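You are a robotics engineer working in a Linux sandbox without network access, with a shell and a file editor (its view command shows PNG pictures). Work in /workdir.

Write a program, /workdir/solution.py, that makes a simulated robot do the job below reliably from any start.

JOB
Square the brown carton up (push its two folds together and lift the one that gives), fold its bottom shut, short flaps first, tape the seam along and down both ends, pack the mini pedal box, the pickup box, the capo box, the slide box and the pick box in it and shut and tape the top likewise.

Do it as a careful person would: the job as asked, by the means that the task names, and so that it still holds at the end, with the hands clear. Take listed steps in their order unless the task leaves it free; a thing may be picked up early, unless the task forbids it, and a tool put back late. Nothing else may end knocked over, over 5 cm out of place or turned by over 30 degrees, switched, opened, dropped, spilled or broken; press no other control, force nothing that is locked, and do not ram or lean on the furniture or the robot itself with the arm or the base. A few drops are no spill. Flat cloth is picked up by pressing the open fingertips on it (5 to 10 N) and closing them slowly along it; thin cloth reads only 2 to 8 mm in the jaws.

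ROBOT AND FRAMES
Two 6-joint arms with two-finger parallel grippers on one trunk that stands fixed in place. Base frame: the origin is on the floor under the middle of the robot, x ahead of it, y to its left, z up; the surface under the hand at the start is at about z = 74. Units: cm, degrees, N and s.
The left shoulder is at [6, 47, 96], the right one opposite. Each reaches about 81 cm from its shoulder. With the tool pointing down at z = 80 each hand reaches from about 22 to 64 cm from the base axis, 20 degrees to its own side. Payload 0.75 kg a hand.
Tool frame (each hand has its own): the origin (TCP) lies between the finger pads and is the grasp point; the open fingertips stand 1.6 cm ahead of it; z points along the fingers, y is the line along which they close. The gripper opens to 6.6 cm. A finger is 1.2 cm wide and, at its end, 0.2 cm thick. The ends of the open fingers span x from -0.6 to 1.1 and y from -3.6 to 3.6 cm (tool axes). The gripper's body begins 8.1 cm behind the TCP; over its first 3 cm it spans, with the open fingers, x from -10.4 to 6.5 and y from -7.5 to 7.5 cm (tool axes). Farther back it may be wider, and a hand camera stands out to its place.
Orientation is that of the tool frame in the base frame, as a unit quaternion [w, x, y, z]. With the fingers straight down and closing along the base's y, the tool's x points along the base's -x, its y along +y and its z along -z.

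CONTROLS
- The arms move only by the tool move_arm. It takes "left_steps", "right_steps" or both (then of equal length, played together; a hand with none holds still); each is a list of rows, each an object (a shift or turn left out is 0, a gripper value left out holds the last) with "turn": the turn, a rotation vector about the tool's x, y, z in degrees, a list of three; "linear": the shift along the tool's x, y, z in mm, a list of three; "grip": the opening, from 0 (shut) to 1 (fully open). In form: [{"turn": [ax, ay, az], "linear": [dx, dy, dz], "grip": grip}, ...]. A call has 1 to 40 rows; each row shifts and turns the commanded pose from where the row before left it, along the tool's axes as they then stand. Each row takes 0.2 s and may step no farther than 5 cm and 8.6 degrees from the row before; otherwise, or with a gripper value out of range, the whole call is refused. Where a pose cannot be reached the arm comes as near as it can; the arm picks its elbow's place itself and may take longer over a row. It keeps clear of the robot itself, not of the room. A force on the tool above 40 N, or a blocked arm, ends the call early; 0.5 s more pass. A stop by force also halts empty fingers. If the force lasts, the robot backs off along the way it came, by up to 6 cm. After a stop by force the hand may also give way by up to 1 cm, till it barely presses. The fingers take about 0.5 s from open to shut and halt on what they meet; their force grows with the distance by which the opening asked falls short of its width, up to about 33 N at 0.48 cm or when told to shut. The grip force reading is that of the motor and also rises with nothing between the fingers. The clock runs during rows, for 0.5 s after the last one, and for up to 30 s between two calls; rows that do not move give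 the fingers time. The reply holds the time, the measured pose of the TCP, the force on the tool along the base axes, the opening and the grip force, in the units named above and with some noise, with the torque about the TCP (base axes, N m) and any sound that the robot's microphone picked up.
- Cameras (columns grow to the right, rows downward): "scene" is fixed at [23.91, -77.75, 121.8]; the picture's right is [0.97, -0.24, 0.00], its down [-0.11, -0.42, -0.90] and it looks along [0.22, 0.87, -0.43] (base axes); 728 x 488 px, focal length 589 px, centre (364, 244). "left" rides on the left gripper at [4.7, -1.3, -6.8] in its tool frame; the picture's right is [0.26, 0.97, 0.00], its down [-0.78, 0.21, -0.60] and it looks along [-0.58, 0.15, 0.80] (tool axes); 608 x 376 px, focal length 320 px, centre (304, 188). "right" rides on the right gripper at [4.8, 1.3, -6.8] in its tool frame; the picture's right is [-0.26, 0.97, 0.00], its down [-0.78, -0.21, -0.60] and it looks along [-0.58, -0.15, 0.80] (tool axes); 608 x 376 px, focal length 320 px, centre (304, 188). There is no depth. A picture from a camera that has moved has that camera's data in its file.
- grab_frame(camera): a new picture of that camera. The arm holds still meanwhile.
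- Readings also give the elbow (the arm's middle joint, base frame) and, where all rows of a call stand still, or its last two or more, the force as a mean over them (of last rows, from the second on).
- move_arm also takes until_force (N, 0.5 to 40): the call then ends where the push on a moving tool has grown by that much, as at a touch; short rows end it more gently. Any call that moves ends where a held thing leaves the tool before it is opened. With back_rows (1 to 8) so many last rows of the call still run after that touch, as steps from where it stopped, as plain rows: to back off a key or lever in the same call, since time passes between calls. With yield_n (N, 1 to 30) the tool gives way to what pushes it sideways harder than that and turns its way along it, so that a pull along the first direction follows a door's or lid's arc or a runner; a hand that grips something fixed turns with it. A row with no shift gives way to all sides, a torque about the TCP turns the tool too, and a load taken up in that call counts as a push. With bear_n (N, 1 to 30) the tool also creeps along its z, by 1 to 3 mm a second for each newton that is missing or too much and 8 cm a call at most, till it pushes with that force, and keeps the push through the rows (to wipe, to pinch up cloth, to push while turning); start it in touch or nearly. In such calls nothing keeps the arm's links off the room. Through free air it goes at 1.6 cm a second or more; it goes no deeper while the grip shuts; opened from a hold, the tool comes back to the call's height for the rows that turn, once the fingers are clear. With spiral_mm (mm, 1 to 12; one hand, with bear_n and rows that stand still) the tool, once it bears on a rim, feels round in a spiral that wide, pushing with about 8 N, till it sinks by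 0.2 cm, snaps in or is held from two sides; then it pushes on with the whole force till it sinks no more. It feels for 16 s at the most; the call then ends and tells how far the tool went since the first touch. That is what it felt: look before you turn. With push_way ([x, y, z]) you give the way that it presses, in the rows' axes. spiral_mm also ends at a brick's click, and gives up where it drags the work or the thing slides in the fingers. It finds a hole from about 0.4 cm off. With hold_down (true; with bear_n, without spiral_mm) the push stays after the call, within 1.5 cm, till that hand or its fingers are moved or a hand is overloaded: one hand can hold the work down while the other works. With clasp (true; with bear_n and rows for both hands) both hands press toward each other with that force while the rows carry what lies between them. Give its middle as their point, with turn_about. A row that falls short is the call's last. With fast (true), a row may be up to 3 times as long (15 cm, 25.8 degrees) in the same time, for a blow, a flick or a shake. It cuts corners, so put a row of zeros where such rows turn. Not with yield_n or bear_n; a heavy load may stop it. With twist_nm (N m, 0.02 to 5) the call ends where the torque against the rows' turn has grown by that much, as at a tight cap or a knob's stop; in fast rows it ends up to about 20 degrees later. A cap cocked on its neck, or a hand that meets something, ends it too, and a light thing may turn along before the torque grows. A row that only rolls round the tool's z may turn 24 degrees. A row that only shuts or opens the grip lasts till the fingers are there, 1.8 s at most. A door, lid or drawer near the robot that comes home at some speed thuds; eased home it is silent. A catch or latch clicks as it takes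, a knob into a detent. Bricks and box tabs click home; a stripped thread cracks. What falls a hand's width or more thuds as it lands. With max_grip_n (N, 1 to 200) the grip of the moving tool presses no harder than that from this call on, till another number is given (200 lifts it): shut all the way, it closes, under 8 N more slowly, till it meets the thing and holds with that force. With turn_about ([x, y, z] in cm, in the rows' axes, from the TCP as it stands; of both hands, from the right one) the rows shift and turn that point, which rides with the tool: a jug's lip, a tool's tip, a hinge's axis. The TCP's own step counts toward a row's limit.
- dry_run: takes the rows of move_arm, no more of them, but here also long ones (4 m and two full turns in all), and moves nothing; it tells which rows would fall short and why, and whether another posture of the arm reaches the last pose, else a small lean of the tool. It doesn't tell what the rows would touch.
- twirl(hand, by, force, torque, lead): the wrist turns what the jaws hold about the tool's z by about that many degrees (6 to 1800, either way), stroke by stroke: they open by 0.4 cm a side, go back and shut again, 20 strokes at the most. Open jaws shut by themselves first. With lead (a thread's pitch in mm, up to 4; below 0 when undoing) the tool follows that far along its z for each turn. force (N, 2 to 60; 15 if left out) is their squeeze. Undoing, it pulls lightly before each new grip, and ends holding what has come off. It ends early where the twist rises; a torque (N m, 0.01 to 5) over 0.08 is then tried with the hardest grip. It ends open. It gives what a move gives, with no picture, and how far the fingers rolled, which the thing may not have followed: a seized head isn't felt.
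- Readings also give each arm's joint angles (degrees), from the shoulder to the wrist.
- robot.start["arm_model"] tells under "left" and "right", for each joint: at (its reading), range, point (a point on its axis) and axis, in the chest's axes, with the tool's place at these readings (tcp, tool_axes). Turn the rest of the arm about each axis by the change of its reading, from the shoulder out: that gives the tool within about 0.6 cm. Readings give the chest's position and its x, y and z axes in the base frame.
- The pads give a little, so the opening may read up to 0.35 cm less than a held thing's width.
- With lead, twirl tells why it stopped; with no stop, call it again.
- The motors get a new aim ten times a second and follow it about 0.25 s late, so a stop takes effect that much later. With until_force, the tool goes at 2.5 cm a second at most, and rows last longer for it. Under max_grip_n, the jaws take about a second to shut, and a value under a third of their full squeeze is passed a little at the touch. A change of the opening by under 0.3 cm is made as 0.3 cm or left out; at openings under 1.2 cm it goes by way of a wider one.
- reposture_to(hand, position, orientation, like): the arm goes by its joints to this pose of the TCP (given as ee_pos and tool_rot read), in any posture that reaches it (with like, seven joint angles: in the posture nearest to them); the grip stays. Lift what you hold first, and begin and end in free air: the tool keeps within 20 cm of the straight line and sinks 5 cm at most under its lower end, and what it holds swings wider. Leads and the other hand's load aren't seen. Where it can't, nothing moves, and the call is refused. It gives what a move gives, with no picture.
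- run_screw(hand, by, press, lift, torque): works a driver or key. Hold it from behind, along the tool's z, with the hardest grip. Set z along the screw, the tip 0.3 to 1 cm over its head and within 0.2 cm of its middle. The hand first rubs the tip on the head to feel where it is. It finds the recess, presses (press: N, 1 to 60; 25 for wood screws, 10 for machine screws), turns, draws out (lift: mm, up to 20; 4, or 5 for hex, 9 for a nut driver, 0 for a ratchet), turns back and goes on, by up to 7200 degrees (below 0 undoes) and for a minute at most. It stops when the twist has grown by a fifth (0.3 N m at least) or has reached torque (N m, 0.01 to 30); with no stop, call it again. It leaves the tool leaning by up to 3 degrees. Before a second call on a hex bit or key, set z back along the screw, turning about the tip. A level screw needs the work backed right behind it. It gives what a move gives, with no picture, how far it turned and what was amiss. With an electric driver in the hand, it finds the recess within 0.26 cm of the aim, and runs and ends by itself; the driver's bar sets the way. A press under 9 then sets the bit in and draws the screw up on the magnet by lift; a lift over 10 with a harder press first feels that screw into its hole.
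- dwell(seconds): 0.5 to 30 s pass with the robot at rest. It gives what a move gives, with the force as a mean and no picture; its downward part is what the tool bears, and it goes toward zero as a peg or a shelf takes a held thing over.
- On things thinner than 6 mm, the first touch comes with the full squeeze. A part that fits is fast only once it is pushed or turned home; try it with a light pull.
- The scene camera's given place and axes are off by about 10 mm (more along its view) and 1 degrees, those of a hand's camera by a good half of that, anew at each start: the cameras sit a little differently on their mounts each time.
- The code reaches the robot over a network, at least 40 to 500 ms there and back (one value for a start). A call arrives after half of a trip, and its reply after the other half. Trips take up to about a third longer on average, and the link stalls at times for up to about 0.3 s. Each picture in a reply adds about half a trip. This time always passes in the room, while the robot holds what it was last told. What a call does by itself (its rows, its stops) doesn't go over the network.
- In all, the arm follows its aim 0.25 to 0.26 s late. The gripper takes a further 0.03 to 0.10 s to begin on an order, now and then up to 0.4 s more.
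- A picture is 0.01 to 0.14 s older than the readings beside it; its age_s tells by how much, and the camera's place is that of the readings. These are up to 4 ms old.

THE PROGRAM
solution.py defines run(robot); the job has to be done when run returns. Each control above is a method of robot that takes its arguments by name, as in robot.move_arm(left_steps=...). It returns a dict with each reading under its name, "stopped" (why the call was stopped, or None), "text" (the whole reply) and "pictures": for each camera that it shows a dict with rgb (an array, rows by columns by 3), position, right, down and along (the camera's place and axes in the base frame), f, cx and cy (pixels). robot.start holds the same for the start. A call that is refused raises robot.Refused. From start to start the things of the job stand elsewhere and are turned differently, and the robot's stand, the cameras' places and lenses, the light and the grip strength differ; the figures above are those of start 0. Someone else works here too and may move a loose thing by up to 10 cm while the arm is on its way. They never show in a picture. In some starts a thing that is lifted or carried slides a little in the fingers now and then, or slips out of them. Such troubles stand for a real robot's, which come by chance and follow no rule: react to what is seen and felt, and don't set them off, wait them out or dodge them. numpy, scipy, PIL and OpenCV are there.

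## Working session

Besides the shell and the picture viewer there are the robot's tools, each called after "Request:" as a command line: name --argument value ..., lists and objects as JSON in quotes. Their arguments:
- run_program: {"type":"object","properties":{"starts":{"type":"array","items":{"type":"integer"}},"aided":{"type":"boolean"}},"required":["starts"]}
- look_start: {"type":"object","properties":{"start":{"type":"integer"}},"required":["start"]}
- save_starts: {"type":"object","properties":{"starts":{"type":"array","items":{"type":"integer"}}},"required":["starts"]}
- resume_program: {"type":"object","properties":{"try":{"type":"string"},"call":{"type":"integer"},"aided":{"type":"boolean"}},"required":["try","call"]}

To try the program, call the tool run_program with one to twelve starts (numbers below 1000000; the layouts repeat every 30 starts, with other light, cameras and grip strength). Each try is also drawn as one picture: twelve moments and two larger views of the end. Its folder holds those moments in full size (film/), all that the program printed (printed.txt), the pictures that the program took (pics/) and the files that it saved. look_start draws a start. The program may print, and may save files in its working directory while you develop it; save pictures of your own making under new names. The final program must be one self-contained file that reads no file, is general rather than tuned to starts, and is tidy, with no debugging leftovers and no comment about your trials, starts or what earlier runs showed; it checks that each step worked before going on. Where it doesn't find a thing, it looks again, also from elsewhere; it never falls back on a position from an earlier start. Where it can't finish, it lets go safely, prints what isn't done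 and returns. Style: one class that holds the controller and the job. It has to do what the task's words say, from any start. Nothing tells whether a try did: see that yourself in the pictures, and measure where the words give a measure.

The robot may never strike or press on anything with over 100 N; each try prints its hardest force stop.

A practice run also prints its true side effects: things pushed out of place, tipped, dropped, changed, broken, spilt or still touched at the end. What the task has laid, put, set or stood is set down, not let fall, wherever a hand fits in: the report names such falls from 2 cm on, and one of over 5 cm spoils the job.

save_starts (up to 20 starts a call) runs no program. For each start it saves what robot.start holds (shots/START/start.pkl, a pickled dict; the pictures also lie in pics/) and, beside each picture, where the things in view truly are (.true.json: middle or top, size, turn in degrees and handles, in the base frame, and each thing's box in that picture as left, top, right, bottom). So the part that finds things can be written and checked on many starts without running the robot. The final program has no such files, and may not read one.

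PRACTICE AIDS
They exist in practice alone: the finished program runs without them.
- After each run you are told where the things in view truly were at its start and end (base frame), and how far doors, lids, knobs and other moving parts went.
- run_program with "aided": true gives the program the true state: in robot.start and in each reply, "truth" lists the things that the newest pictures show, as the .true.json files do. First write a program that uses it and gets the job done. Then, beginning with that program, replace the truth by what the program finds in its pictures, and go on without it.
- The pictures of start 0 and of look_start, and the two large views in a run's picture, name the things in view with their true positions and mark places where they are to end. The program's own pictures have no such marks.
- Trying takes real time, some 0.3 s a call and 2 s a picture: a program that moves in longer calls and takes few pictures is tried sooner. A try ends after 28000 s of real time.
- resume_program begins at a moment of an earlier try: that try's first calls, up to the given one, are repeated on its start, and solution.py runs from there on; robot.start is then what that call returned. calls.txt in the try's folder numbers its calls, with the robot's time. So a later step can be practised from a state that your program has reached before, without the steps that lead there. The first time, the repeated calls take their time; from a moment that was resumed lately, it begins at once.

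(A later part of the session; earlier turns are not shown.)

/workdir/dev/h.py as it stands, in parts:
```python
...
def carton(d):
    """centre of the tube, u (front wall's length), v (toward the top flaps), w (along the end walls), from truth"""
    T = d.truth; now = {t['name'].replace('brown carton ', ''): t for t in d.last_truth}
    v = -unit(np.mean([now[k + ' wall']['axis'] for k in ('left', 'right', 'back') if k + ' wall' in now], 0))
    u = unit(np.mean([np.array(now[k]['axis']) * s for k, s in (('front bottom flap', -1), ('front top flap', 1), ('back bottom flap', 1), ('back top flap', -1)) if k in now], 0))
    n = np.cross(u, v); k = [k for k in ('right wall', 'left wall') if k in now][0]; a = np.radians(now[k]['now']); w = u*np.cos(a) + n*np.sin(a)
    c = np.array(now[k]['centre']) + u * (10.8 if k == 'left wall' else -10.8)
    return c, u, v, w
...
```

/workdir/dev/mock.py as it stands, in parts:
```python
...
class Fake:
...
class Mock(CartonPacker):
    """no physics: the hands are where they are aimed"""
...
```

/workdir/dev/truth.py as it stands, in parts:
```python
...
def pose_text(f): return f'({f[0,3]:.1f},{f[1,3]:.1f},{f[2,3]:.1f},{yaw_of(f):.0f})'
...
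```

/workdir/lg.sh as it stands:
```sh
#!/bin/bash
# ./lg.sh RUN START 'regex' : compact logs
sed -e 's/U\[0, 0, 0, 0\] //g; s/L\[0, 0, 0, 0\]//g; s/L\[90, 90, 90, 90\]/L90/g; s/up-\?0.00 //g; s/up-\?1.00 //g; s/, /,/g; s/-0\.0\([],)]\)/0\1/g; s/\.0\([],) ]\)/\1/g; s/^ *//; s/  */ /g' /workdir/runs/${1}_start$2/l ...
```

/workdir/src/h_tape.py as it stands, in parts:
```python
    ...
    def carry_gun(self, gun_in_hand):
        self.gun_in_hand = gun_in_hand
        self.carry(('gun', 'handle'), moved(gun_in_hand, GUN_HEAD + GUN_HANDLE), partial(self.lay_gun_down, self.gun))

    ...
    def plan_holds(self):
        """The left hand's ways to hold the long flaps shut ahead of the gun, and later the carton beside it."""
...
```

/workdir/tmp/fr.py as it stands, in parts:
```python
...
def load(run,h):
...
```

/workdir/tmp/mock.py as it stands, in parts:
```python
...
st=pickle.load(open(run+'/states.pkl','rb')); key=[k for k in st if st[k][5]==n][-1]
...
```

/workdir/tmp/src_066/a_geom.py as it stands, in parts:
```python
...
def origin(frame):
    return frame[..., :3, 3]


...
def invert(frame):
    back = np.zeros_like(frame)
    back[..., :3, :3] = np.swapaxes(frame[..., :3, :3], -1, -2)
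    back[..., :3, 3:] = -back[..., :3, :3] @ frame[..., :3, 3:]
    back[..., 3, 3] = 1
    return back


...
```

```bash
cd /workdir && cat src/e_look.py; cat dev/harness.py
```

```text
    # ------------------------------------------------------------ looking

    def calibrate(self):
        """Surveys the table, and finds the errors of the arms' readings from what the pictures have in common."""
        shots = []
        for pair in SURVEY:
            self.travel({hand: vec(*q) for hand, q in zip(HANDS, pair)}, rest=1)
            shots += [self.picture(hand) for hand in HANDS]
        found = [features(shot) for shot in shots]
        for rough, blur in ((True, 20), (False, 2)):
            errors, points, counts = adjust_bundle(shots, self.errors, *feature_tracks(shots, found, rough), blur)
            for hand in HANDS:
                self.aim[hand] = self.aim[hand] + (errors[hand] - self.errors[hand])[:6]
            self.errors = errors
            for shot in shots:
                self.place_shot(shot)
        return shots, points

    def survey(self):
        """Finds everything on the table, searching outward from the middle of the area where it may be."""
        shots, points = self.calibrate()
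        away, yaw = grid(np.arange(0, 1, 0.005), np.arange(-2, 2.1, 0.5))
        self.table = SimpleNamespace(near=table_edge(shots, stand(15 + 20 * away, -15, TABLE, yaw)[:, 0], 90)[0],
                                     right=table_edge(shots, stand(45, 55 * away - 100, TABLE, 90 + yaw)[:, 0], 36)[1])
        self.leaflet = find_leaflet(shots, points)
        self.carton = lying_carton(stand(38, -16, TABLE, -90), 2)
        self.carton = self.search('the carton', partial(self.find_carton, reach=24, swing=32), self.carton.frame, shots)
        self.gun = stand(42, -55, GUN_MIDDLE, 0)
        self.look_at_gun(shots)
        middle = shift(46, 20, TABLE)
        with suppress(Trouble):
            self.tray = self.search('the tray', partial(find_tray, guess=middle), middle, shots, ('left',))
        for name, kind in BOXES.items():
            self.boxes[name] = middle @ shift(0, 0, TRAY_FLOOR - TABLE + kind.size[2] / 2)
            self.look_at_box(name, shots)

    def look_at(self, place, hands, span=40, slants=(25, 40), faces=None, unlike=()):
        """Pictures of a place, from poses near to where the hands are.

        `faces` gives for each hand the normal of a face that it is to see; `unlike` are pictures not to take again.
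        """
        moves = {}
        for hand in hands:
            def pose(bearing, slant, roll, reach, mount=self.mount[hand]):
                camera = shift(*place) @ lean(bearing, slant) @ turn('z', roll) @ turn('x', -7) @ shift(0, 0, -reach)
                return camera @ invert(mount)

            choices = grid(range(0, 360, 20), slants, range(0, 360, 30), (span, 1.2 * span))
            tools = pose(*choices)
            eyes = origin(tools @ self.mount[hand])
            cost = norm(inverse(hand, tools) - self.aim[hand]) / 200 + choices[3] / span
            cost += sum(np.maximum(1 - norm(eyes - origin(shot.camera)) / 20, 0) for shot in unlike)
            cost += 2 * (1 - unit(eyes - place) @ faces[hand]) if faces else 0
            moves[hand] = Move(pose, choices, (), OPEN, cost)
        poses = self.plan('look', moves)
        self.travel({hand: poses[hand]()[0] for hand in hands}, dict.fromkeys(hands, OPEN), rest=1)
        return [self.picture(hand) for hand in hands]

    def search(self, what, find, guess, shots=(), first=HANDS, **view):
        """What `find` makes of the pictures at hand, or of new ones: of a guessed place, and then of the whole table."""
        found = find(shots) if shots else None
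        shots, free = [], [hand for hand in HANDS if hand != self.holder]
        looks = [(origin(guess), [hand for hand in first if hand in free])] + [
            (place, [hand]) for place in (origin(guess), vec(38, -18, TABLE), vec(42, 12, TABLE), vec(42, -50, TABLE)) for hand in free]
        for place, hands in looks:
            if found is not None:
                break
            with suppress(NoRoom):
                shots = shots + self.look_at(place, hands, unlike=shots, **view)
                found = find(shots)
        if found is None:
            raise Trouble(f'{what} is not to be found')
        return found

    def carton_guesses(self, reach, swing):
        """What may have become of the carton, the likeliest first, with how far to search about each."""
        carton = self.carton
        yield carton, reach, swing
        shut = 90 in (carton.lower[0], carton.upper[0])
        if lying(carton) and not shut:
            for shear in (2, 30, 60, 90):
                yield lying_carton(ground_of(carton), shear), reach, swing
        x, y, _ = origin(carton.frame)
        ends = dict(upper=[0] * 4, lower=[90] * 4) if shut and not self.packed else dict(upper=carton.upper, lower=carton.lower)
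        yield new_carton(stand(x, y, ON_BOTTOM if shut else ON_FLAPS, 0), **ends), 20, 90
        yield changed(lying_carton(stand(x, y, TABLE, -90), 90), **ends), 20, 90
        if shut and not self.packed:
            yield new_carton(stand(x, y, ON_FLAPS, -30), upper=[90] * 4), 20, 90

    def find_carton(self, shots, reach=12, swing=24):
        around = self.around('carton', *self.packed)
        for guess, *extent in self.carton_guesses(reach, swing):
            carton = fit_carton(shots, guess, around, *extent)
            self.note('carton', carton, shots)
            if likeness(shots, carton_solid(carton), around) > 0.2:
                return carton
        return None

    def look_at_carton(self):
        self.place_carton(self.search('the carton', self.find_carton, self.carton.frame))

    def place_carton(self, carton):
        """Takes note of the carton's new state; the packed boxes have gone along with it."""
        for name in self.packed:
            self.boxes[name] = carton.frame @ invert(self.carton.frame) @ self.boxes[name]
        self.carton = carton

    def confirm(self, what, frame, agrees):
        """Stops if a glance does not agree with a thing's place, unless a good look has just settled that very doubt."""
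        doubted = self.doubted.pop(what, None)
        if not agrees and (doubted is None or norm(origin(doubted) - origin(frame)) > 0.7):
            self.doubted[what] = frame
            raise Trouble(f'{what} seems to have moved')

    def check_carton(self, shots):
        """Sees that pictures from close by agree with the carton's place."""
        shots = [halved(shot) for shot in shots]
        around = self.around('carton') + (moved(self.tool(self.holder), self.load.solid) if self.load else [])
        pivot = origin(ground_of(self.carton) if lying(self.carton) else self.carton.frame)
        steps = [vec(0, 0, 0)] + likely_shifts(shots, carton_solid(self.carton), around, pivot, 11, 8)
        found = [fit_walls(shots, self.carton, around, step) for step in steps]
        borne, shown = np.array([agreement(shots, carton_solid(carton), around) for carton in found]).T
        away = np.array([norm(origin(carton.frame) - origin(self.carton.frame)) > 1.3 for carton in found])
        self.note('check', borne, shown, away * 1)
        self.confirm('the carton', self.carton.frame,
                     shown[0] < 150 or (borne * ~away).max() > max(0.1 * shown[0], 0.7 * (borne * away).max()))

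    def look_at_tape(self, end):
        """Sees whether the tape runs up one end, along the seam and down the other end.

        Glare can hide the tape; so each further pass of the gun excuses one place that still looks bare.
        """
        shots = []
        self.look_at_gun()
        for _ in range(3):
            along, up = self.carton.frame[:3, 0], vec(0, 0, 1)
            shots += self.look_at(origin(self.carton.frame) + 3 * up, HANDS, slants=(30, 42, 54), unlike=shots,
                                  faces={'left': unit(up - along), 'right': unit(up + along)})
            self.place_carton(self.search('the carton', self.find_carton, self.carton.frame, shots))
            cells = taped_cells(shots, self.carton)
            self.note('cells', ''.join('. #'[int(cell) + 1] for cell in cells) + '|')
            if cells.min() > 0:
                break
        self.carton = self.with_flaps((0, 2), 90 if (cells[2:-2] > 0).sum() > 3 else 53)
        if (cells < 0).sum() < self.passes:
            self.taped.add(end)
            self.passes = 0

    def look_at_gun(self, shots=()):
        def find(shots):
            return find_gun(shots, self.gun, 45, self.around('gun', 'handle'))

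        self.gun = self.search('the tape gun', find, self.gun, shots, ('right',), span=36, slants=(10, 25))
        self.note('gun')

    def look_at_held_gun(self):
        """Shows the gun to the left camera, to find how it sits in the fingers."""
        def show(x, y, z, bearing, pitch):
            return stand(x, y, z, bearing) @ turn('y', pitch) @ invert(self.gun_in_hand)

        choices = grid((38, 44), (-30, -38), (103, 110), (0, 20, 40), (10, 30))
        show = self.plan('show the tape gun', {'right': Move(show, choices, (), 2.2, choices[2] / 20 - choices[1] / 40)})['right']
        self.travel({'right': show()[0]}, rest=1)
        gun, shots = self.tool('right') @ self.gun_in_hand, [self.picture('right')]
        for _ in range(3):
            shots += self.look_at(origin(gun @ shift(4)), ('left',), 32, (25, 40, 55), {'left': gun[:3, :3] @ vec(0, 0.6, 0.8)}, shots)
            grip = find_grip(shots, self.tool('right'))
            if grip is not None:
                self.carry_gun(invert(grip))
                self.note('grip', shots)
                return
        raise Trouble('the tape gun does not sit well in the fingers')

    def find_box(self, shots, name, reach):
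        """A box within reach of where it was: on the tray, on the table or in the carton."""
        around, height = self.around(name, 'tray'), BOXES[name].size[2] / 2
        around.append(block(shift(self.table.near - 10, 0, TABLE), 21, 300, 6))
        frame = find_box(shots, name, self.boxes[name], reach, around)
        if frame is None:
            frame = find_box(shots, name, shift(0, 0, TRAY_FLOOR + height - self.boxes[name][2, 3]) @ self.boxes[name], reach, around)
        if frame is None:
            return None
        drop = np.arange(0, frame[2, 3] + 1 - TABLE, 0.02)
        under = self.around(name, *[other for other in BOXES if name not in self.packed or other not in self.packed])
        floor = frame[2, 3] + 0.6 - drop[np.argmax(distance(origin(shift(0, 0, 0.6 - drop) @ frame), under) < 0)]
        return fit_level(shots, box_solid(name), shift(0, 0, floor + height - frame[2, 3]) @ frame, around)

    def look_at_box(self, name, shots=()):
        first = ('left' if self.boxes[name][1, 3] > -8 else 'right',)
        self.boxes[name] = self.search(f'the {name}', partial(self.find_box, name=name, reach=55), self.boxes[name],
                                       shots, first, span=34, slants=(0, 12, 25))
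        self.note('box', name)

    def check_box(self, name, shots):
        """Finds a box exactly, in pictures from close by."""
        frame = self.find_box(shots, name, 10)
        self.note('close', name, frame)
        there = frame is not None and norm(step_between(self.boxes[name], frame) / (1, 1, 1, 6, 6, 6)) < 2.5
        self.confirm(f'the {name}', self.boxes[name], there)
        if there:
            self.boxes[name] = frame

# ---------------------------------------------------------------- practice only: harness (truth is only logged)
import os, pickle, glob, json, time, traceback
np.set_printoptions(precision=1, suppress=True, linewidth=200)
START = int(os.getcwd().split('start')[-1]) if 'start' in os.getcwd() else 0
def log(*a): print(*a, file=open('log.txt', 'a'))
def short(aim):
    for k, v in (('square', 'square'), ('stand the', 'stand'), ('turn the', 'turn'), ('raise the', 'tow'), ('put the', 'home')):
        if aim.startswith(k): return v
    w = aim.split(); two = '2' * ('top' in w)
    return w[-2] if w[0] == 'pack' else 'tape' + two if w[0] == 'tape' else w[2] + two

class Spy:
    def __init__(s, robot): s.robot = robot; s.start = robot.start; s.Refused = robot.Refused; s.n = 0; s.truth = []; s.heard = []; s.log = []; s.time = 0; s.moves = []
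    def __getattr__(s, name):
        def call(**k):
            o = getattr(s.robot, name)(**k); s.n += 1; s.time = o.get('time_s', s.time)
            if name != 'grab_frame': s.moves.append((s.n, name, k, {a: b for a, b in o.items() if a not in ('pictures', 'truth')}))
            if name == 'grab_frame': s.truth.append(o.get('truth'))
            s.heard += [l[7:] for l in o.get('text', '').split('\n') if l.startswith('heard')]
            if o.get('stopped'): log('  STOP', s.n, o['stopped'][:150])
            return o
        return call

class Dev(CartonPacker):
    NOTES = (); step = 'survey'; UNTIL = None; marks = ''
    def picture(s, hand):
        shot = super().picture(hand); shot.call = s.robot.n; shot.truth = s.robot.truth[-1]; shot.step = s.step
        shot.state = {k: getattr(s, k, None) for k in ('carton', 'gun', 'gun_in_hand', 'tray', 'leaflet')}; shot.state['boxes'] = dict(s.boxes)
        shot.state['q'] = {h: s.joints(h) for h in HANDS}; shot.state['width'] = {h: s.width(h) for h in HANDS}; shot.state['load'] = s.load and s.load.solid
        s.robot.log.append(changed(shot, rgb=None, free=None)); s.kept.append((s.robot.log[-1], shot)) if s.step == 'survey' else None
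        return shot
    def latest(s, n=4): return merge_truth(s.robot.truth[-(n if s.step != 'survey' else 40):])
    def off(s, a, b, period=360): return '(%.1f,%.1f,%.1f,%.0f)' % (*(origin(a) - origin(b)), wrap(yaw_of(a) - yaw_of(b), period))
    def note(s, *a):
        n, T = s.robot.n, s.latest(); heard, s.robot.heard = s.robot.heard, []; heard = ' '.join(h[:34] for h in heard)
        if a[0] == 'carton':
            c = true_carton(T, a[1]); return log(n, s.step, 'see', carton_text(a[1]), 'like %.2f' % likeness(a[2], carton_solid(a[1]), s.around('carton', *s.packed)), 'TRUE', c and carton_text(c), heard)
        if a[0] == 'check':
            c = true_carton(s.latest(2), s.carton); return log(n, s.step, 'check', *[np.round(x).astype(int) for x in a[1:]], c and s.off(s.carton.frame, c.frame), heard)
        if a[0] == 'gun': return log(n, s.step, 'gun', pose_text(s.gun), 'red tape gun' in T and s.off(s.gun, true_frame(T['red tape gun'])), heard)
        if a[0] in ('box', 'close'):
            f = s.boxes[a[1]] if a[0] == 'box' else a[2]
            return log(n, s.step, a[0], a[1], f is not None and pose_text(f), a[1] in T and (s.off(f, true_frame(T[a[1]]), 180) if f is not None else 'T' + pose_text(true_frame(T[a[1]]))), a[1] in T and 't%d' % T[a[1]]['tilt'], heard)
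        if a[0] == 'grip':
            g = invert(s.gun_in_hand); t = 'red tape gun' in T and s.true_grip(T['red tape gun'])
            return log(n, s.step, 'grip', *[f'{origin(x)} phi{atan(x[0, 2], -x[2, 2]):.1f}' for x in (g, t) if x is not False], s.width('right'), heard)
        if a[0] == 'cells': print(' ', s.step, a[1])
        c = None
        if s.NOTES == 'all' or a[0] in s.NOTES:
            s.robot.grab_frame(camera='scene'); T = s.latest(1); c = true_carton(T, s.carton)
            if 'red tape gun' in T and s.load and 'gun' in s.load.names and c is not None:
                g = s.true_grip(T['red tape gun']); R = invert(c.frame) @ s.tool('right') @ invert(g) @ ROLLER
                a = a + ('roller', origin(R) - vec(0, 0, TOP), 'e%.0f phi%.0f' % (atan(-R[2, 0], R[0, 0]), atan(g[0, 2], -g[2, 2])))
        err = [(origin(s.tool(h)) - origin(s.aimed(h))).round(1).tolist() for h in HANDS]
        log(n, s.step, *[np.round(np.array(x) * 1.0, 2).tolist() if not isinstance(x, str) else x for x in a], 'e', *err, 'F', *[[round(x) for x in s.reading[h + '_wrist_force']] for h in HANDS], carton_text(c) if c else '', heard)
    def true_grip(s, t):
        tool = s.tool('right'); c = vec(*t['centre']); w = tool[:3, :3].T @ (c - t['handles'][0])
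        gy = vec(0, np.sign(w[1]), 0); gx = unit(w * vec(1, 0, 1)); G = shift(*c); G[:3, :3] = tool[:3, :3] @ np.c_[gx, gy, np.cross(gx, gy)]
        return invert(G) @ tool
    def survey(s):
        if s.step != 'survey': return
        s.kept = []; super().survey(); T = s.latest()
        for a, b in s.kept: a.camera, a.tool = b.camera, b.tool
        s.kept = None
        log('table', s.table, 'leaflet', s.leaflet is not None and pose_text(s.leaflet), 'carton leaflet' in T and pose_text(true_leaflet(T['carton leaflet'])),
            'tray', s.tray is not None and pose_text(s.tray), 'blue order tray' in T and pose_text(true_tray(T['blue order tray'])))
    def withdraw(s): log(s.robot.n, s.step, 'WITHDRAW', traceback.format_exc().strip().split('\n')[-1][:150]); super().withdraw()
    def attempt(s, aim, *rest):
        name = short(aim)
        if getattr(s, 'skip_to', None) not in (None, name): return
        if s.step == s.UNTIL: raise Trouble('enough')
        if getattr(s, 'skip_to', None) is None:
            s.wait(.5); d = {k: v for k, v in s.__dict__.items() if k != 'robot'}; d['reading'] = {k: v for k, v in s.reading.items() if k not in ('pictures', 'truth')}
            pickle.dump({**d, 'call': s.robot.n, 'skip_to': name}, open(f'ck_{name}.pkl', 'wb')); s.marks += f' {name}:{s.robot.n}'
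        s.skip_to, s.step = None, name; super().attempt(aim, *rest)

def practise(robot, cls):
    spy = Spy(robot); j = cls(spy) if robot.start['time_s'] == 0 else cls.__new__(cls); t0 = time.time()
    if robot.start['time_s'] > 0:
        for f in sorted(glob.glob(f'/workdir/runs/*_start{START}/ck_*.pkl'))[::-1]:
            d = pickle.load(open(f, 'rb'))
            if abs(d['reading']['time_s'] - robot.start['time_s']) < .3 and norm(vec(*d['reading']['right_ee_pos']) - robot.start['right_ee_pos']) < .1: break
        else: raise RuntimeError('no checkpoint')
        spy.n = d.pop('call'); j.__dict__.update(d); j.robot = spy; j.step = 'resumed'; j.marks = ''; print('resumed', f)
    try: j.do_job()
    finally:
        log(j.marks); print(j.marks.split()[-1:], 'end %.0f s, real %.0f, cpu %.0f' % (spy.time, time.time() - t0, time.process_time()))
        pickle.dump(spy.log, open('shots.pkl', 'wb')); pickle.dump(({a: b for a, b in robot.start.items() if a not in ('pictures', 'truth')}, spy.moves, j.errors), open('moves.pkl', 'wb'))
```

```bash
cd /workdir && ./lg.sh 067 76 'tape2|tow|long2|short2' | cut -c1-230 | head -50; cat tmp/ld.py; cat tmp/q3.py
```

```text
280 pickup towed e [0,0,0.1] [-0.1,0.1,0] F [6,-3,2] [12,6,-1] 
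454 tow check [379 379 243 382] [1065 1065 1026 1082] [0 0 1 0] (-0.5,-0.1,-0.1,-0) 
456 tow gripped the flap 0.24 e [-0.3,0.3,0.2] [0.1,0.1,-0.1] F [3,-2,1] [2,-4,8] 
456 tow WITHDRAW <run_path>.Trouble: the right arm cannot follow its path
463 tow see (35.8,-26.4,79.2,13) sh92 U[-39,0,1,0] L90 like 0.33 TRUE (36.2,-26.3,79.3,13) sh92 U[-39,0,0,0] L90 
466 tow check [375 375 252 377] [1012 1012 1036 1012] [0 0 1 0] (-0.5,0,-0.1,-0) 
468 tow gripped the flap 0.24 e [-0.2,0,-0.3] [0,0,-0.1] F [3,-2,-1] [4,-1,6] 
468 tow WITHDRAW <run_path>.Trouble: the right arm cannot follow its path
475 tow see (35.8,-26.4,79.2,13) sh92 U[-40,0,1,0] L90 like 0.33 TRUE (36.3,-26.3,79.3,13) sh92 U[-39,0,0,0] L90 
478 tow check [327 327 245 234] [ 937 937 962 1207] [0 0 1 1] (-0.5,0,0,0) 
480 tow gripped the flap 0.24 e [-0.2,-0.2,-0.2] [-0.2,0,0.1] F [5,-2,1] [3,-2,5] 
481 tow towed e [-0.2,-0.2,-0.2] [0,-0.2,0.2] F [5,-2,1] [-5,-10,4] 
483 tow half e [-0.3,-0.1,-0.1] [0,0,0.5] F [4,-1,0] [-7,-8,3] 
484 tow bent e [-0.3,-0.1,-0.1] [0,-0.1,0.6] F [3,-1,1] [-11,-12,6] (35.5,-14.2,79.3,-50) sh92 U[43,0,0,0] L90 
486 tow bent e [-0.3,0,0] [0.1,0,0.6] F [3,0,0] [-6,-7,6] (35.5,-14.2,79.2,-50) sh92 U[44,0,0,0] L90 
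494 tow see (35.1,-14.3,79.2,-50) sh92 L90 like 0.30 TRUE (35.5,-14.2,79.2,-50) sh92 L90 
498 short2 check [509 509 241 492] [1820 1820 2198 1799] [0 0 1 0] (-0.4,-0.1,0,0) 
501 short2 shorts e [0.6,-0.4,1.3] [-0.5,1.4,0.6] F [8,-13,1] [-11,5,13] (35.5,-14.2,79.2,-50) sh92 U[0,137,0,137] L90 
507 short2 see (35.2,-14.3,79.2,-50) sh92 U[0,84,0,83] L90 like 0.35 TRUE (35.6,-14.3,79.2,-50) sh92 U[0,83,0,83] L90 
511 long2 check [700 700 517 433] [2190 2190 2365 2139] [0 0 1 1] (-0.4,-0.1,0,-0) 
513 long2 half 15 e [0.9,0.3,0.4] [-0.3,-0.2,-0.2] F [14,-10,0] [-11,-12,0] 
514 long2 half 23 e [1.3,0.5,0.5] [-0.3,-0.3,-0.2] F [11,-5,3] [-10,-11,1] 
515 long2 half 31 e [1.5,0.5,0.7] [-0.4,-0.3,-0.1] F [7,2,7] [-12,-14,5] 
517 long2 half 39 e [1.7,0.5,0.7] [-0.2,-0.2,-0.1] F [6,3,5] [-8,-8,2] 
518 long2 half 47 e [1.6,0.4,0.8] [-0.2,-0.2,-0.1] F [7,0,7] [-10,-11,2] 
519 long2 half 55 e [1.4,0.3,0.9] [-0.2,-0.1,-0.1] F [6,2,8] [-9,-11,3] 
520 long2 half 63 e [1.3,0.2,1] [-0.1,-0.1,0] F [7,0,8] [-9,-12,3] 
522 long2 bent e [1.4,-1.3,4.4] [0.7,1.1,2.1] F [5,-2,22] [-1,3,27] (35.8,-14,79.2,-51) sh91 U[91,96,91,95] L90 
528 long2 see (35.4,-14,79.2,-51) sh91 U[53,84,54,83] L90 like 0.31 TRUE (35.8,-14.1,79.2,-51) sh91 U[53,88,53,88] L90 
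531 tape2 gun (40,-63.9,76.9,-7) (-0.3,0.1,0,0) 
536 tape2 gripped the handle 2.18 e [0,0.1,1.1] [0.2,0,0.1] F [3,-2,0] [-8,6,2] 
544 tape2 grip [-5.4 -1.9 -0.3] phi55.8 [-5.5 -1.8 -0.3] phi54.6 2.18 
544 tape2 WITHDRAW <run_path>.NoRoom: there is no room to hold the carton for taping
549 tape2 laid e [0,-0.1,-0.1] [0.9,-0.4,1] F [-2,3,-1] [-1,-1,21] 
555 tape2 check [659 659 274 420] [2235 2235 2112 2241] [0 0 1 1] (-0.4,0,0,0) 
557 tape2 clasped e [-0.5,0.4,-0.7] [0.7,-0.8,0] F [-11,24,2] [22,-4,-8] 
558 tape2 half e [-0.5,0.3,-0.5] [0.8,-0.8,0] F [-8,20,3] [3,-7,-6] 
559 tape2 carried e [-0.6,0.2,-0.4] [0.9,-0.8,0] F [-7,14,3] [16,-4,-5] (35.9,-14.2,79.2,-51) sh91 U[53,88,53,88] L90 
563 tape2 gun (40.5,-64.3,76.9,-6) (-0.3,0.1,0,-0) 
566 tape2 see (35.4,-14.2,79.2,-50) sh91 U[53,84,54,83] L90 like 0.30 TRUE (35.8,-14.2,79.2,-50) sh91 U[53,88,53,88] L90 
566 tape2 cells ...............| e [-0.1,0.1,0.1] [0.3,-0.1,-0.2] F [0,-2,-6] [16,2,4] 
569 tape2 see (35.4,-14.2,79.2,-50) sh91 U[53,84,54,83] L90 like 0.32 TRUE (35.8,-14.2,79.2,-50) sh91 U[53,88,53,88] L90 
569 tape2 cells ...............| e [0.1,0.2,-0.3] [0,-0.2,0.1] F [-10,10,-6] [12,0,1] 
572 tape2 see (35.4,-14.2,79.2,-50) sh91 U[53,84,54,83] L90 like 0.32 TRUE (35.8,-14.2,79.2,-50) sh91 U[53,88,53,88] L90 
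572 tape2 cells ...............| e [-0.3,-0.1,0] [0,0,0] F [9,-6,-1] [9,4,6] 
574 tape2 gun (40.5,-64.4,76.9,-6) (-0.3,0,0,0) 
579 tape2 gripped the handle 2.18 e [-0.3,0,0.2] [0.2,0,0.1] F [2,-3,-1] [-6,2,5] 
587 tape2 grip [-5.2 -2.1 -0.5] phi57.5 [-5.6 -1.8 -0.3] phi54.4 2.18 
587 tape2 WITHDRAW <run_path>.NoRoom: there is no room to hold the carton for taping
592 tape2 laid e [0,-0.1,-0.1] [0.7,-0.3,0.9] F [-3,4,0] [-5,0,18] 
import sys, glob, pickle, json
sys.path.insert(0,'/workdir')
for f in sorted(glob.glob('/workdir/src/[a-c]*_*.py')): exec(compile(open(f).read(),f,'exec'))
exec(compile(open('/workdir/dev/truth.py').read(),'truth','exec'))
np.set_printoptions(precision=2, suppress=True, linewidth=200)
def load_shots(run):
    S = pickle.load(open(f'/workdir/runs/{run}/shots.pkl','rb'))
    fs = sorted([f for f in glob.glob(f'/workdir/runs/{run}/pics/*.png') if 'scene' not in f and '/000_' not in f], key=lambda f:int(f.split('/')[-1].split('_')[0]))
    return S, fs
def wire(im, s, solid, col=(0,255,0), Z=1):
    for fr,h in solid:
        C=np.array(list(itertools.product((-1,1),repeat=3)))
        p=(project(s,apply(fr,C*h))+.5)*Z-.5
        for i in range(8):
            for j in range(i):
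                if np.abs(C[i]-C[j]).sum()==2: cv2.line(im,tuple(np.round(p[i]*16).astype(int).tolist()),tuple(np.round(p[j]*16).astype(int).tolist()),col,1,cv2.LINE_AA,4)
def shots_of(run, calls=None):
    """the shots of a run, with their pictures"""
    S, fs = load_shots(run)
    assert len(S) == len(fs), (len(S), len(fs))
    out = []
    for s, f in zip(S, fs):
        if calls is None or s.call in calls or s.step in calls:
            s.rgb = cv2.cvtColor(cv2.imread(f), cv2.COLOR_BGR2RGB); s.run = run; out.append(s)
    return out
def sheet(ims, cols, scale=1, name='/workdir/tmp/s.png'):
    ims = [cv2.resize(i, None, fx=scale, fy=scale, interpolation=cv2.INTER_AREA) if scale != 1 else i for i in ims]
    ims += [ims[0]*0]*(-len(ims) % cols)
    cv2.imwrite(name, cv2.cvtColor(np.vstack([np.hstack(ims[i:i+cols]) for i in range(0, len(ims), cols)]), cv2.COLOR_RGB2BGR))
def tag(s, extra=''):
    im = s.rgb.copy(); cv2.putText(im, f'{s.call} {s.step} {extra}', (4, 22), 0, .7, (255, 255, 0), 2); return im
def ready(s):
    o = OTHER[s.hand]
    s.free = free_view(s, *arm_balls(o, s.state['q'][o], hand_balls(o, s.state['width'][o]))); s.edges = None
    return s
def groups(run, pred=lambda s: True):
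    """shots taken together"""
    G = []
    for s in shots_of(run):
        if not pred(s): continue
        if G and G[-1][-1].call == s.call - 1: G[-1].append(s)
        else: G.append([s])
    return G
RUNS65 = ['065_start%d' % k for k in (50, 48, 56, 38, 42, 33, 52, 44)]
def level(c):
    if not lying(c): return changed(c, frame=stand(*origin(c.frame)[:2], ON_FLAPS if c.frame[2,3]>83 else ON_BOTTOM, yaw_of(c.frame)))
    g=ground_of(c); return changed(c, frame=lying_carton(stand(g[0,3],g[1,3],TABLE,yaw_of(g)),c.shear).frame)
def dots(im, s, solid, col, around=[]):
    P=edge_pieces(solid); v=seen_pieces(s,P,solid+around); px=project(s,P).reshape(-1,2,2)[v]
    for a,b in px: cv2.circle(im,tuple(np.rint((a+b)/2).astype(int).tolist()),1,col,-1)
    return im
import sys; sys.argv=['x']
exec(open('/workdir/dev/mock.py').read().split("if __name__")[0])
def setup(n):
    j = Mock(Fake(n)); w = layout(n); j.rooms = []; j.last = []; j.verbose = False; j.step='t'
    for k in ('carton', 'gun', 'tray', 'leaflet', 'boxes'): setattr(j, k, getattr(w, k))
    j.table = SimpleNamespace(near=w.table[0], right=w.gun[1, 3] - 32); j.aim=dict(REST); j.gun=j.gun_aside()
    return j
if __name__=='__main__':
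  for n in (12,):
    j=setup(n); j.tray=None; j.boxes={}
    for yaw in (-80,-90,-100):
      print('yaw',yaw)
      for x in (30,32,34,36,38,40):
        out=[]
        for y in (-8,-12,-16,-20,-24):
            j.carton=new_carton(stand(x,y,ON_FLAPS,yaw),upper=[90]*4); j.rooms=[]; j.aim=dict(REST)
            try: j.tip_over(); out.append(j.rooms[0][2:])
            except Trouble as e: out.append(j.rooms[0][2:60] if j.rooms else str(e))
        print(x,*out,sep=' | ')
```

```bash
cd /workdir && cat dev/mock.py; cat runs/067_start76/printed.txt | head -30; ls runs/067_start76
```

```text
import sys
for f in ('src/a_geom','src/b_things','src/c_vision','src/c_w_fit'): exec(compile(open(f'/workdir/{f}.py').read(),f,'exec'))
import glob
exec(compile(''.join(open(f).read() for f in sorted(glob.glob('/workdir/src/[d-y]_*.py'))),'cls','exec'))
for f in ('dev/truth','dev/layouts'): exec(compile(open(f'/workdir/{f}.py').read(),f,'exec'))
import time, traceback
np.set_printoptions(precision=1, suppress=True, linewidth=200)
FROM = ([x[2:] for x in sys.argv if x.startswith('f=')] + [''])[0]
class Fake:
    Refused = RuntimeError
    def __init__(s, n):
        s.start = pickle.load(open(f'/workdir/shots/{n}/start.pkl', 'rb')); s.time = 0
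class Mock(CartonPacker):
    """no physics: the hands are where they are aimed"""
    def joints(s, hand): return s.aim[hand] if hasattr(s, 'aim') else read_joints(hand, s.reading)
    def play(s, tracks, openings=None, rest=0, free=False, **feel):
        if (openings or {}).get(s.holder): s.holder = s.load = None
        s.opening.update(openings or {}); s.robot.time += .2 * (max([len(t) for t in tracks.values()], default=0) + rest) + .8
        for h, t in tracks.items(): s.aim[h] = t[-1]
    def wait(s, t): s.robot.time += t
    def width(s, hand): return 2
    def picture(s, hand): return SimpleNamespace(camera=s.tool(hand) @ s.mount[hand])
    def note(s, *a): pass
    def open_folds(s, *a):
        s.reading = {'right_finger_force': 2}; super().open_folds(*a); return True
    def tool(s, h): return s.aimed(h)
    def command_for(s, *a): return None
    def behind(s, h): return 0
    def look_at_carton(s): s.look_at(origin(s.carton.frame), HANDS)
    def look_at_gun(s): s.look_at(origin(s.gun), ('right',), span=36, slants=(10, 25))
    def look_at_box(s, name): s.look_at(origin(s.boxes[name]), ('left' if s.boxes[name][1, 3] > -8 else 'right',), span=34, slants=(0, 12, 25))
    def look_at_tape(s, end): s.taped.add(end)
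    def check_carton(s, *a): pass
    check_box = check_carton
    def roll_over(s, normal, *points): s.roll(*points)
    def holds(s, hand, w): return True
    def weigh(s, moves, **o):
        b = super().weigh(moves, **o); b.moves, b.o = moves, o; s.last.append(b); return b
    def explain(s, b):
        o = dict(b.o); o.pop('mind_other', 0); touch, skip = o.pop('touch', ()), o.pop('skip', ()); S = {k: v for k, v in {**s.solids(), **o}.items() if k not in skip}; out = []; Q = {}; B = {}
        for h, m in b.moves.items():
            P = b.poses[h](*m.course); P = P.reshape(-1, 4, 4); q = Q[h] = inverse(h, P); B[h] = s.balls(h, m.opening); c, r = arm_balls(h, q, B[h])
            sl = [slack(h, P[i:i + 1]) for i in range(len(P))]; i = np.argmin(sl); L = [(sl[i], f'slack@{i}{q[i].round().astype(int).tolist()}'.replace(' ', ''))]
            for k, v in S.items():
                f = TIP_BALLS * (k in touch); d = distance(c[:, f:], v) - r[f:]; i, n = np.unravel_index(d.argmin(), d.shape); L.append((d.min(), f'{k}@{i}b{n + f}'))
            out += [f'{h[0]}:{t}={v:.1f}' for v, t in sorted(L)[:3] if v < 1]
        for h in HANDS: Q.setdefault(h, s.aim[h]); B.setdefault(h, s.balls(h))
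        g = np.ravel(s.apart(Q, B)); return ' {' + ' '.join(out) + (f' apart@{g.argmin()}={g.min():.1f}' if g.min() < 1 else '') + '}'
    def plan(s, purpose, *v, **o):
        s.last = []
        try: return super().plan(purpose, *v, **o)
        finally:
            b = max(s.last, key=lambda x: x.score)
            if purpose != 'look' or b.room < .1: s.rooms.append(f'{s.step}:{b.room:.1f}' + (str([[round(float(np.ravel(a)[0]), 1) for a in [y for x in p.args for y in (x.args if isinstance(x, partial) else [x])] if not callable(a) and np.size(a) == 1] for p in b.poses.values()]).replace(' ', '').replace('.0', '') if s.verbose else '') + (s.explain(b) if b.room < (.6 if s.verbose else .1) else ''))
shows_colour = lambda *a: True
find_grip = lambda *a: gun_grip(GUN_DROOP)
exec([x for x in open('/workdir/dev/harness.py').read().split('\n\n') if 'def short' in x][0].split("def log(*a): print(*a, file=open('log.txt', 'a'))")[1])
def trial(n, verbose=False, until=None, cls=Mock):
    j = cls(Fake(n)); w = layout(n); j.rooms = []; j.last = []; j.verbose = verbose; t0 = time.time()
    for k in ('carton', 'gun', 'tray', 'leaflet', 'boxes'): setattr(j, k, getattr(w, k))
    j.table = SimpleNamespace(near=w.table[0], right=w.gun[1, 3] - 32)
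    j.aim = {h: vec(*q) for h, q in zip(HANDS, SURVEY[-1])}; end = 'ok'
    try:
        for aim, reached, action, look in j.steps():
            j.step = name = short(aim); k = 0
            while not reached():
                action(); look(); k += 1
                if name in ('stand', 'square', 'turn', 'tow'): j.rooms.append(pose_text(j.carton.frame))
                if k > 6: raise Trouble('loops')
            if k > {'square': 2, 'turn': 3, 'pickup': 3}.get(name, 2 if aim.startswith('pack') else 1): end += f' {name}x{k}'
            if name == until: break
    except Trouble as e: end = f'TROUBLE {j.step}: {e} {[x.lineno for x in traceback.extract_tb(e.__traceback__)][1:]}'
    R = j.rooms[max([0] + [i for i, r in enumerate(j.rooms) if r.startswith(FROM)][:1]):]
    if not verbose: R = [r for r in R if r[0] != '(' and ('{' in r and end != 'ok' and r is R[-1] or .1 <= float(r.split(':')[1].split()[0]) < .45 and not r.startswith('tape'))]
    print(n, end, f'{j.robot.time:.0f}s cpu{time.time() - t0:.0f}', *R, flush=True); return j
if __name__ == '__main__':
    a = sys.argv[1:]; v = '-v' in a; until = [x[2:] for x in a if x.startswith('u=')]
    for n in [int(x) for x in a if x.isdigit()] or range(30): trial(n, v, until[0] if until else None)
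  tape .............  |
  tape .............. |
  tape .............. |
  tape ###############|
While trying to pack the pick box: the pick box is not between the fingers.
While trying to raise the long flap again: the right arm cannot follow its path.
While trying to raise the long flap again: the right arm cannot follow its path.
  tape2 ...............|
  tape2 ...............|
  tape2 ...............|
  tape2 ...............|
  tape2 ...............|
  tape2 ...............|
  tape2 ...............|
  tape2 ...............|
  tape2 ...............|
  tape2 ...............|
  tape2 ...............|
  tape2 ...............|
  tape2 ...............|
  tape2 ...............|
  tape2 ...............|
  tape2 ...............|
  tape2 .......#.......|
  tape2 ...............|
  tape2 ...............|
  tape2 ...............|
  tape2 ...............|
  tape2 ......#........|
  tape2 .......#.......|
calls.txt
ck_capo.pkl
ck_long.pkl
ck_long2.pkl
ck_pedal.pkl
ck_pick.pkl
ck_pickup.pkl
ck_short.pkl
ck_short2.pkl
ck_slide.pkl
ck_square.pkl
ck_stand.pkl
ck_tape.pkl
ck_tape2.pkl
ck_tow.pkl
ck_turn.pkl
film
film.png
log.txt
moves.pkl
pics
printed.txt
shots.pkl
solution.py
```

```bash
cd /workdir && cat > tmp/st.py <<'EOF'
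import sys; sys.argv=['x']
exec(open('/workdir/dev/mock.py').read().split("if __name__")[0])
def from_shot(run, call):
    """a mock in the state of the first picture at or after a call"""
    n=int(run.split('start')[1])%30
    S=pickle.load(open(f'/workdir/runs/{run}/shots.pkl','rb')); s=[x for x in S if x.call>=call][0]
    j = Mock(Fake(n)); j.rooms = []; j.last = []; j.verbose = True; j.step='t'
    ck=pickle.load(open(f'/workdir/runs/{run}/ck_square.pkl','rb')); j.table=ck['table']; j.gun_home=ck['gun']
    for k in ('carton','gun','gun_in_hand','tray','leaflet','boxes'): setattr(j,k,s.state[k])
    j.aim=dict(s.state['q']); j.shot=s
    if s.state['load'] is not None and 'tape' in s.step: j.holder='right'; j.carry_gun(j.gun_in_hand); j.opening['right']=0
    return j
EOF
cat > tmp/q4.py <<'EOF'
exec(open('/workdir/tmp/st.py').read())
for run,calls in (('067_start76',(545,588)),):
  for c in calls:
    j=from_shot(run,c-1)
    try: j.plan_holds()
    except Trouble as e: print(e)
    print(c,pose_text(j.carton.frame),origin(invert(j.gun_in_hand)),*j.rooms,sep='\n  ')
EOF
OMP_NUM_THREADS=1 python3 tmp/q4.py; grep -h "WITHDRAW" runs/067_*/log.txt | cut -d' ' -f2- | sort | uniq -c | sort -rn
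```

```text
there is no room to hold the carton for taping
545
  (35.4,-14.0,79.2,-51)
  [-5.  -1.6  0.3]
  t:1.5[[-3,0,0,45,0],[0]]
  t:-1.1[[0,6.5,-60,45,180],[0]] {r:slack@4[97,74,11,-66,110,22]=-1.1 r:carton@4b168=0.4 apart@2=0.4}
588
  (35.4,-14.2,79.2,-50)
  [-5.  -1.6  0.3]
  t:1.5[[-3,0,0,45,0],[0]]
  t:0.2[[0,6.5,-60,45,180],[0]] {r:slack@4[97,68,24,-64,107,28]=0.2 r:carton@4b168=0.5 apart@2=0.4}
     13 tape2 WITHDRAW <run_path>.NoRoom: there is no room to hold the carton for taping
      7 home WITHDRAW NoneType: None
      3 tape2 WITHDRAW <run_path>.Trouble: the roller does not meet the carton where it should
      2 tow WITHDRAW <run_path>.Trouble: the right arm cannot follow its path
      2 slide WITHDRAW <run_path>.Trouble: the slide box is not between the fingers
      1 tape2 WITHDRAW NoneType: None
      1 tape2 WITHDRAW <run_path>.Trouble: the carton seems to have moved
      1 tape WITHDRAW <run_path>.Trouble: what the right hand held has slipped out
      1 tape WITHDRAW <run_path>.NoRoom: there is no room to hold the carton for taping
      1 pick WITHDRAW <run_path>.Trouble: the pick box is not between the fingers
      1 pedal WITHDRAW <run_path>.Trouble: what the right hand held has slipped out
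      1 pedal WITHDRAW <run_path>.Trouble: the mini pedal box seems to have moved
      1 capo WITHDRAW <run_path>.Trouble: what the right hand held has slipped out
      1 capo WITHDRAW <run_path>.Trouble: the right arm cannot follow its path
      1 capo WITHDRAW <run_path>.Trouble: the capo box is not between the fingers
```

```bash
cd /workdir && grep -h " grip " runs/067_*/log.txt runs/066_*/log.txt | sed 's/  */ /g' | cut -d' ' -f2- | cut -c1-80 | grep -v "^tape2 grip \[-5.[0-9] -[12].[0-9] -0.[2-5]\] phi5[4-8]" | head -50; ./lg.sh 067 72 'tape2' | cut -c1-200 | head -60
```

```text
tape grip [-6. -1.8 -0.1] phi51.4 [-5.3 -1.9 -0.3] phi53.3 2.17 
tape2 grip [-5.7 -1.7 -0.2] phi52.4 [-5.2 -1.9 -0.2] phi54.2 2.17 
tape grip [-5.5 -1.8 -0.2] phi53.2 [-5.4 -2.1 -0.1] phi54.0 2.17 
tape2 grip [-5.8 -1.6 -0.2] phi53.3 [-5.7 -2. -0.2] phi54.3 2.17 
tape grip [-5.7 -2. -0.2] phi54.5 [-5.5 -2.1 -0.3] phi54.8 2.18 
tape2 grip [-5.4 -1.7 -0.1] phi54.7 [-5.1 -2.1 -0.2] phi54.7 2.18 
tape grip [-5.6 -1.6 -0.5] phi53.4 [-5.8 -1.8 -0.3] phi53.9 2.17 
tape grip [-5.8 -1.9 0.1] phi56.8 [-6.1 -1.7 0.2] phi56.9 2.17 
tape2 grip [-5.3 -1.7 -0.3] phi53.8 [-5.4 -1.8 -0.3] phi54.2 2.17 
tape2 grip [-5.4 -1.8 -0.3] phi53.3 [-5.7 -1.7 -0.2] phi53.8 2.17 
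tape2 grip [-5.4 -1.5 -0.3] phi53.6 [-5.5 -1.8 -0.2] phi54.2 2.17 
tape2 grip [-5.5 -1.5 -0.1] phi53.8 [-5.6 -1.7 -0.1] phi54.5 2.17 
tape grip [-6.3 -1.7 0.3] phi61.3 [-6.5 -1.8 0.3] phi60.4 2.18 
tape grip [-5.7 -1.7 -0.1] phi53.1 [-5.8 -1.8 -0.5] phi53.8 2.18 
tape2 grip [-5.7 -1.6 -0. ] phi58.6 [-5.8 -1.8 0.1] phi56.7 2.18 
tape2 grip [-5.9 -1.6 -0.1] phi57.9 [-6. -1.8 -0. ] phi56.6 2.18 
tape2 grip [-6.1 -1.4 -0.1] phi58.2 [-6.2 -1.8 -0. ] phi56.8 2.18 
tape2 grip [-5.2 -2. -0.3] phi56.6 [-5.5 -1.9 -0.3] phi54.9 2.18 
tape grip [-5.7 -1.7 -0.5] phi51.1 [-4.7 -1. -0.5] phi51.6 2.18 
tape2 grip [-6. -1.3 -0.3] phi51.8 [-4.9 -1. -0.4] phi52.7 2.18 
tape grip [-5.9 -1.6 -0.3] phi52.6 [-5.8 -2.3 -0.4] phi53.4 2.17 
tape2 grip [-6.2 -1.7 -0.2] phi55.9 [-6.2 -2.1 0. ] phi55.4 2.17 
tape2 grip [-5.6 -1.9 -0.5] phi53.9 [-5.7 -2.1 -0.3] phi53.8 2.17 
tape grip [-5.5 -2. -0.2] phi55.6 [-5.6 -2.2 -0.1] phi54.8 2.16 
tape grip [-5.4 -1.5 -0.3] phi55.7 [-5.6 -2.6 -0.2] phi55.4 2.16 
tape grip [-5.8 -1.6 -0.2] phi53.6 [-5.8 -1.8 -0.2] phi54.5 2.17 
tape grip [-5.6 -1.8 -0.2] phi54.0 [-5.6 -1.6 -0.4] phi54.9 2.17 
tape grip [-5.4 -1.7 -0.2] phi54.2 [-5.2 -1.6 -0.3] phi54.5 2.18 
tape grip [-5.6 -1.8 -0.3] phi55.0 [-5.8 -1.6 -0.3] phi54.9 2.16 
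tape2 grip [-5.9 -1.6 -0.4] phi53.7 [-5.9 -1.6 -0.3] phi53.7 2.16 
543 tape2 gun (45.2,-69.8,76.9,2) (-0.1,-0.2,0,0) 
547 tape2 gripped the handle 2.17 e [-0.1,0.1,0.3] [0.1,0,0] F [4,-4,0] [-6,2,6] 
555 tape2 grip [-5.3 -1.7 -0.3] phi53.8 [-5.4 -1.8 -0.3] phi54.2 2.17 
558 tape2 check [227 227 241 161] [753 753 837 658] [0 0 1 1] (-0.3,-0.3,0,0) 
560 tape2 held e [0.6,-1.8,5.2] [0.1,-0.1,0.5] F [1,6,22] [-13,-2,-8] 
561 tape2 roll [13.06,-5.5,102,0,0] e [0.6,-1.9,5.2] [0.2,0.2,-0.4] F [0,4,23] [19,4,-5] 
562 tape2 roll [12.56,-5.5,102,7,0] e [0.6,-1.9,5.1] [0.6,-0.6,-0.1] F [0,4,23] [20,2,-6] rip
562 tape2 felt 1.34 e [0.6,-1.9,5.1] [0.6,-0.6,-0.1] F [0,4,23] [20,2,-6] 
563 tape2 roll [12.56,-5.5,102,7,0] e [0.6,-1.9,5.1] [0.8,-0.7,-0.1] F [0,4,25] [21,1,-6] rip
563 tape2 felt 0.93 e [0.6,-1.9,5.1] [0.8,-0.7,-0.1] F [0,4,25] [21,1,-6] 
564 tape2 roll [12.56,-5.5,102,7,0] e [0.6,-1.9,5.1] [1.2,-1.2,0] F [2,-7,26] [22,0,-5] 
564 tape2 felt 0.07 e [0.6,-1.9,5.1] [1.2,-1.2,0] F [2,-7,26] [22,0,-5] 
565 tape2 roll [12.56,-2.5,102,7,-2] e [0.6,-1.8,5.1] [0.9,-1.1,-0.3] F [1,-6,27] [5,-5,-13] rip,snap,rip
565 tape2 felt 0.09 e [0.6,-1.8,5.1] [0.9,-1.1,-0.3] F [1,-6,27] [5,-5,-13] 
566 tape2 roll [10.96,2,102,0,0] e [0.6,-1.8,5.1] [0.3,-0.1,0] F [1,-5,26] [19,3,1] rip
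567 tape2 roll [10.96,1.2,102,0,7] e [0.6,-1.8,5.1] [0.7,-0.6,0.2] F [1,-4,26] [-1,-4,-3] rip
567 tape2 felt 1.61 e [0.6,-1.8,5.1] [0.7,-0.6,0.2] F [1,-4,26] [-1,-4,-3] 
568 tape2 roll [10.96,1.2,102,0,7] e [0.6,-1.8,5.1] [0.7,-0.7,0.3] F [1,-3,26] [8,-2,3] rip
568 tape2 felt 1.45 e [0.6,-1.8,5.1] [0.7,-0.7,0.3] F [1,-3,26] [8,-2,3] 
569 tape2 roll [10.96,1.2,102,0,7] e [0.6,-1.8,5.1] [0.7,-0.8,0.4] F [0,-3,27] [7,-3,3] rip
569 tape2 felt 1.4 e [0.6,-1.8,5.1] [0.7,-0.8,0.4] F [0,-3,27] [7,-3,3] 
569 tape2 WITHDRAW <run_path>.Trouble: the roller does not meet the carton where it should
573 tape2 laid e [0.2,-0.1,-4.1] [0.6,0.1,0.9] F [1,-2,-5] [0,-1,17] rip,snap
579 tape2 see (36.7,-11.2,79.2,-38) sh90 U[88,82,89,83] L90 like 0.29 TRUE (37.2,-11.3,79.2,-39) sh90 U[90,90,90,90] L90 
581 tape2 gun (46.5,-72.1,76.9,3) (-0.2,-0.3,0,-0) 
584 tape2 see (36.6,-11.2,79.2,-38) sh90 U[88,82,85,83] L90 like 0.32 TRUE (37,-11.1,79.2,-38) sh90 U[90,90,90,90] L90 
584 tape2 cells ###............| e [0.1,0,-0.1] [-0.1,0,0] F [6,-10,2] [-17,-2,-3] 
587 tape2 see (36.6,-11.2,79.2,-38) sh90 U[88,82,88,83] L90 like 0.29 TRUE (37,-11.1,79.2,-38) sh90 U[90,90,90,90] L90 
587 tape2 cells ###............| e [-0.1,0.1,0.1] [-0.1,0,0] F [-1,14,-5] [4,-1,5] 
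590 tape2 see (36.6,-11.2,79.2,-38) sh90 U[86,82,86,83] L90 like 0.29 TRUE (37,-11.1,79.2,-38) sh90 U[90,90,90,90] L90 
590 tape2 cells ###............| e [0,-0.1,-0.2] [0,-0.1,0.2] F [1,-6,0] [-1,-1,-6] 
592 tape2 gun (46.4,-72,76.9,3) (-0.4,-0.2,0,0) 
596 tape2 gripped the handle 2.17 e [0,0,0.2] [0,0,0] F [2,-4,0] [-9,7,5] 
604 tape2 grip [-5.4 -1.8 -0.3] phi53.3 [-5.7 -1.7 -0.2] phi53.8 2.17 
607 tape2 check [84 82 84 89] [753 821 753 733] [0 1 0 1] (-0.4,-0.2,0,-0) 
609 tape2 held e [0.4,-1.6,4.8] [0.1,-0.3,0.4] F [0,-4,27] [-2,0,-3] 
610 tape2 roll [13.06,-5.5,102,0,0] e [0.4,-1.6,4.8] [0.1,0.1,-0.4] F [0,-4,28] [19,4,-5] 
611 tape2 roll [12.56,-5.5,102,7,0] e [0.4,-1.6,4.8] [0.7,-0.6,-0.1] F [0,-2,27] [20,2,-6] rip
611 tape2 felt 1.18 e [0.4,-1.6,4.8] [0.7,-0.6,-0.1] F [0,-2,27] [20,2,-6] 
612 tape2 roll [12.56,-5.5,102,7,0] e [0.4,-1.6,4.8] [0.8,-0.8,-0.1] F [0,-4,27] [20,2,-4] 
612 tape2 felt 0.82 e [0.4,-1.6,4.8] [0.8,-0.8,-0.1] F [0,-4,27] [20,2,-4] 
613 tape2 roll [12.56,-5.5,102,7,0] e [0.4,-1.6,4.8] [1.2,-1,0] F [0,0,28] [22,0,-5] 
613 tape2 felt 0.12 e [0.4,-1.6,4.8] [1.2,-1,0] F [0,0,28] [22,0,-5] 
614 tape2 roll [12.56,-2.5,102,7,-2] e [0.3,-1.6,4.8] [0.8,-0.9,-0.4] F [-1,-1,28] [5,-3,-14] rip,snap,rip
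614 tape2 felt 0.36 e [0.3,-1.6,4.8] [0.8,-0.9,-0.4] F [-1,-1,28] [5,-3,-14] 
615 tape2 roll [12.56,-2.5,102,7,-2] e [0.3,-1.6,4.8] [1.1,-1.1,-0.3] F [0,-1,27] [19,-1,-5] 
615 tape2 felt 0.02 e [0.3,-1.6,4.8] [1.1,-1.1,-0.3] F [0,-1,27] [19,-1,-5] 
616 tape2 roll [10.96,2,102,0,0] e [0.4,-1.6,4.8] [0.4,-0.2,-0.2] F [0,-2,27] [18,4,1] rip
617 tape2 roll [10.96,1.2,102,0,7] e [0.3,-1.6,4.8] [0.6,-0.5,0.2] F [0,-1,27] [6,-2,3] rip
617 tape2 felt 1.6 e [0.3,-1.6,4.8] [0.6,-0.5,0.2] F [0,-1,27] [6,-2,3] 
618 tape2 roll [10.96,1.2,102,0,7] e [0.3,-1.6,4.8] [0.7,-0.6,0.2] F [0,-1,27] [6,-3,2] 
618 tape2 felt 1.55 e [0.3,-1.6,4.8] [0.7,-0.6,0.2] F [0,-1,27] [6,-3,2] 
619 tape2 roll [10.96,1.2,102,0,7] e [0.3,-1.6,4.8] [0.7,-0.6,0.2] F [0,-1,27] [8,-2,2] 
619 tape2 felt 1.56 e [0.3,-1.6,4.8] [0.7,-0.6,0.2] F [0,-1,27] [8,-2,2] 
619 tape2 WITHDRAW <run_path>.Trouble: the roller does not meet the carton where it should
623 tape2 laid e [0.4,0,-3.9] [0.6,0.1,0.5] F [1,-2,-4] [4,-3,10] snap
629 tape2 see (35.6,-9.5,79.2,-38) sh91 U[88,82,86,83] L90 like 0.28 TRUE (36,-9.4,79.2,-38) sh90 U[90,90,90,90] L90 
631 tape2 gun (47.6,-74.4,76.9,4) (-0.2,-0.2,0,-1) 
634 tape2 see (35.7,-9.5,79.2,-38) sh90 U[87,82,86,83] L90 like 0.30 TRUE (36,-9.4,79.2,-38) sh90 U[90,90,90,90] L90 
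634 tape2 cells ###............| e [0,0.1,-0.2] [0.1,-0.1,0] F [5,-10,1] [-14,-2,-2] 
```

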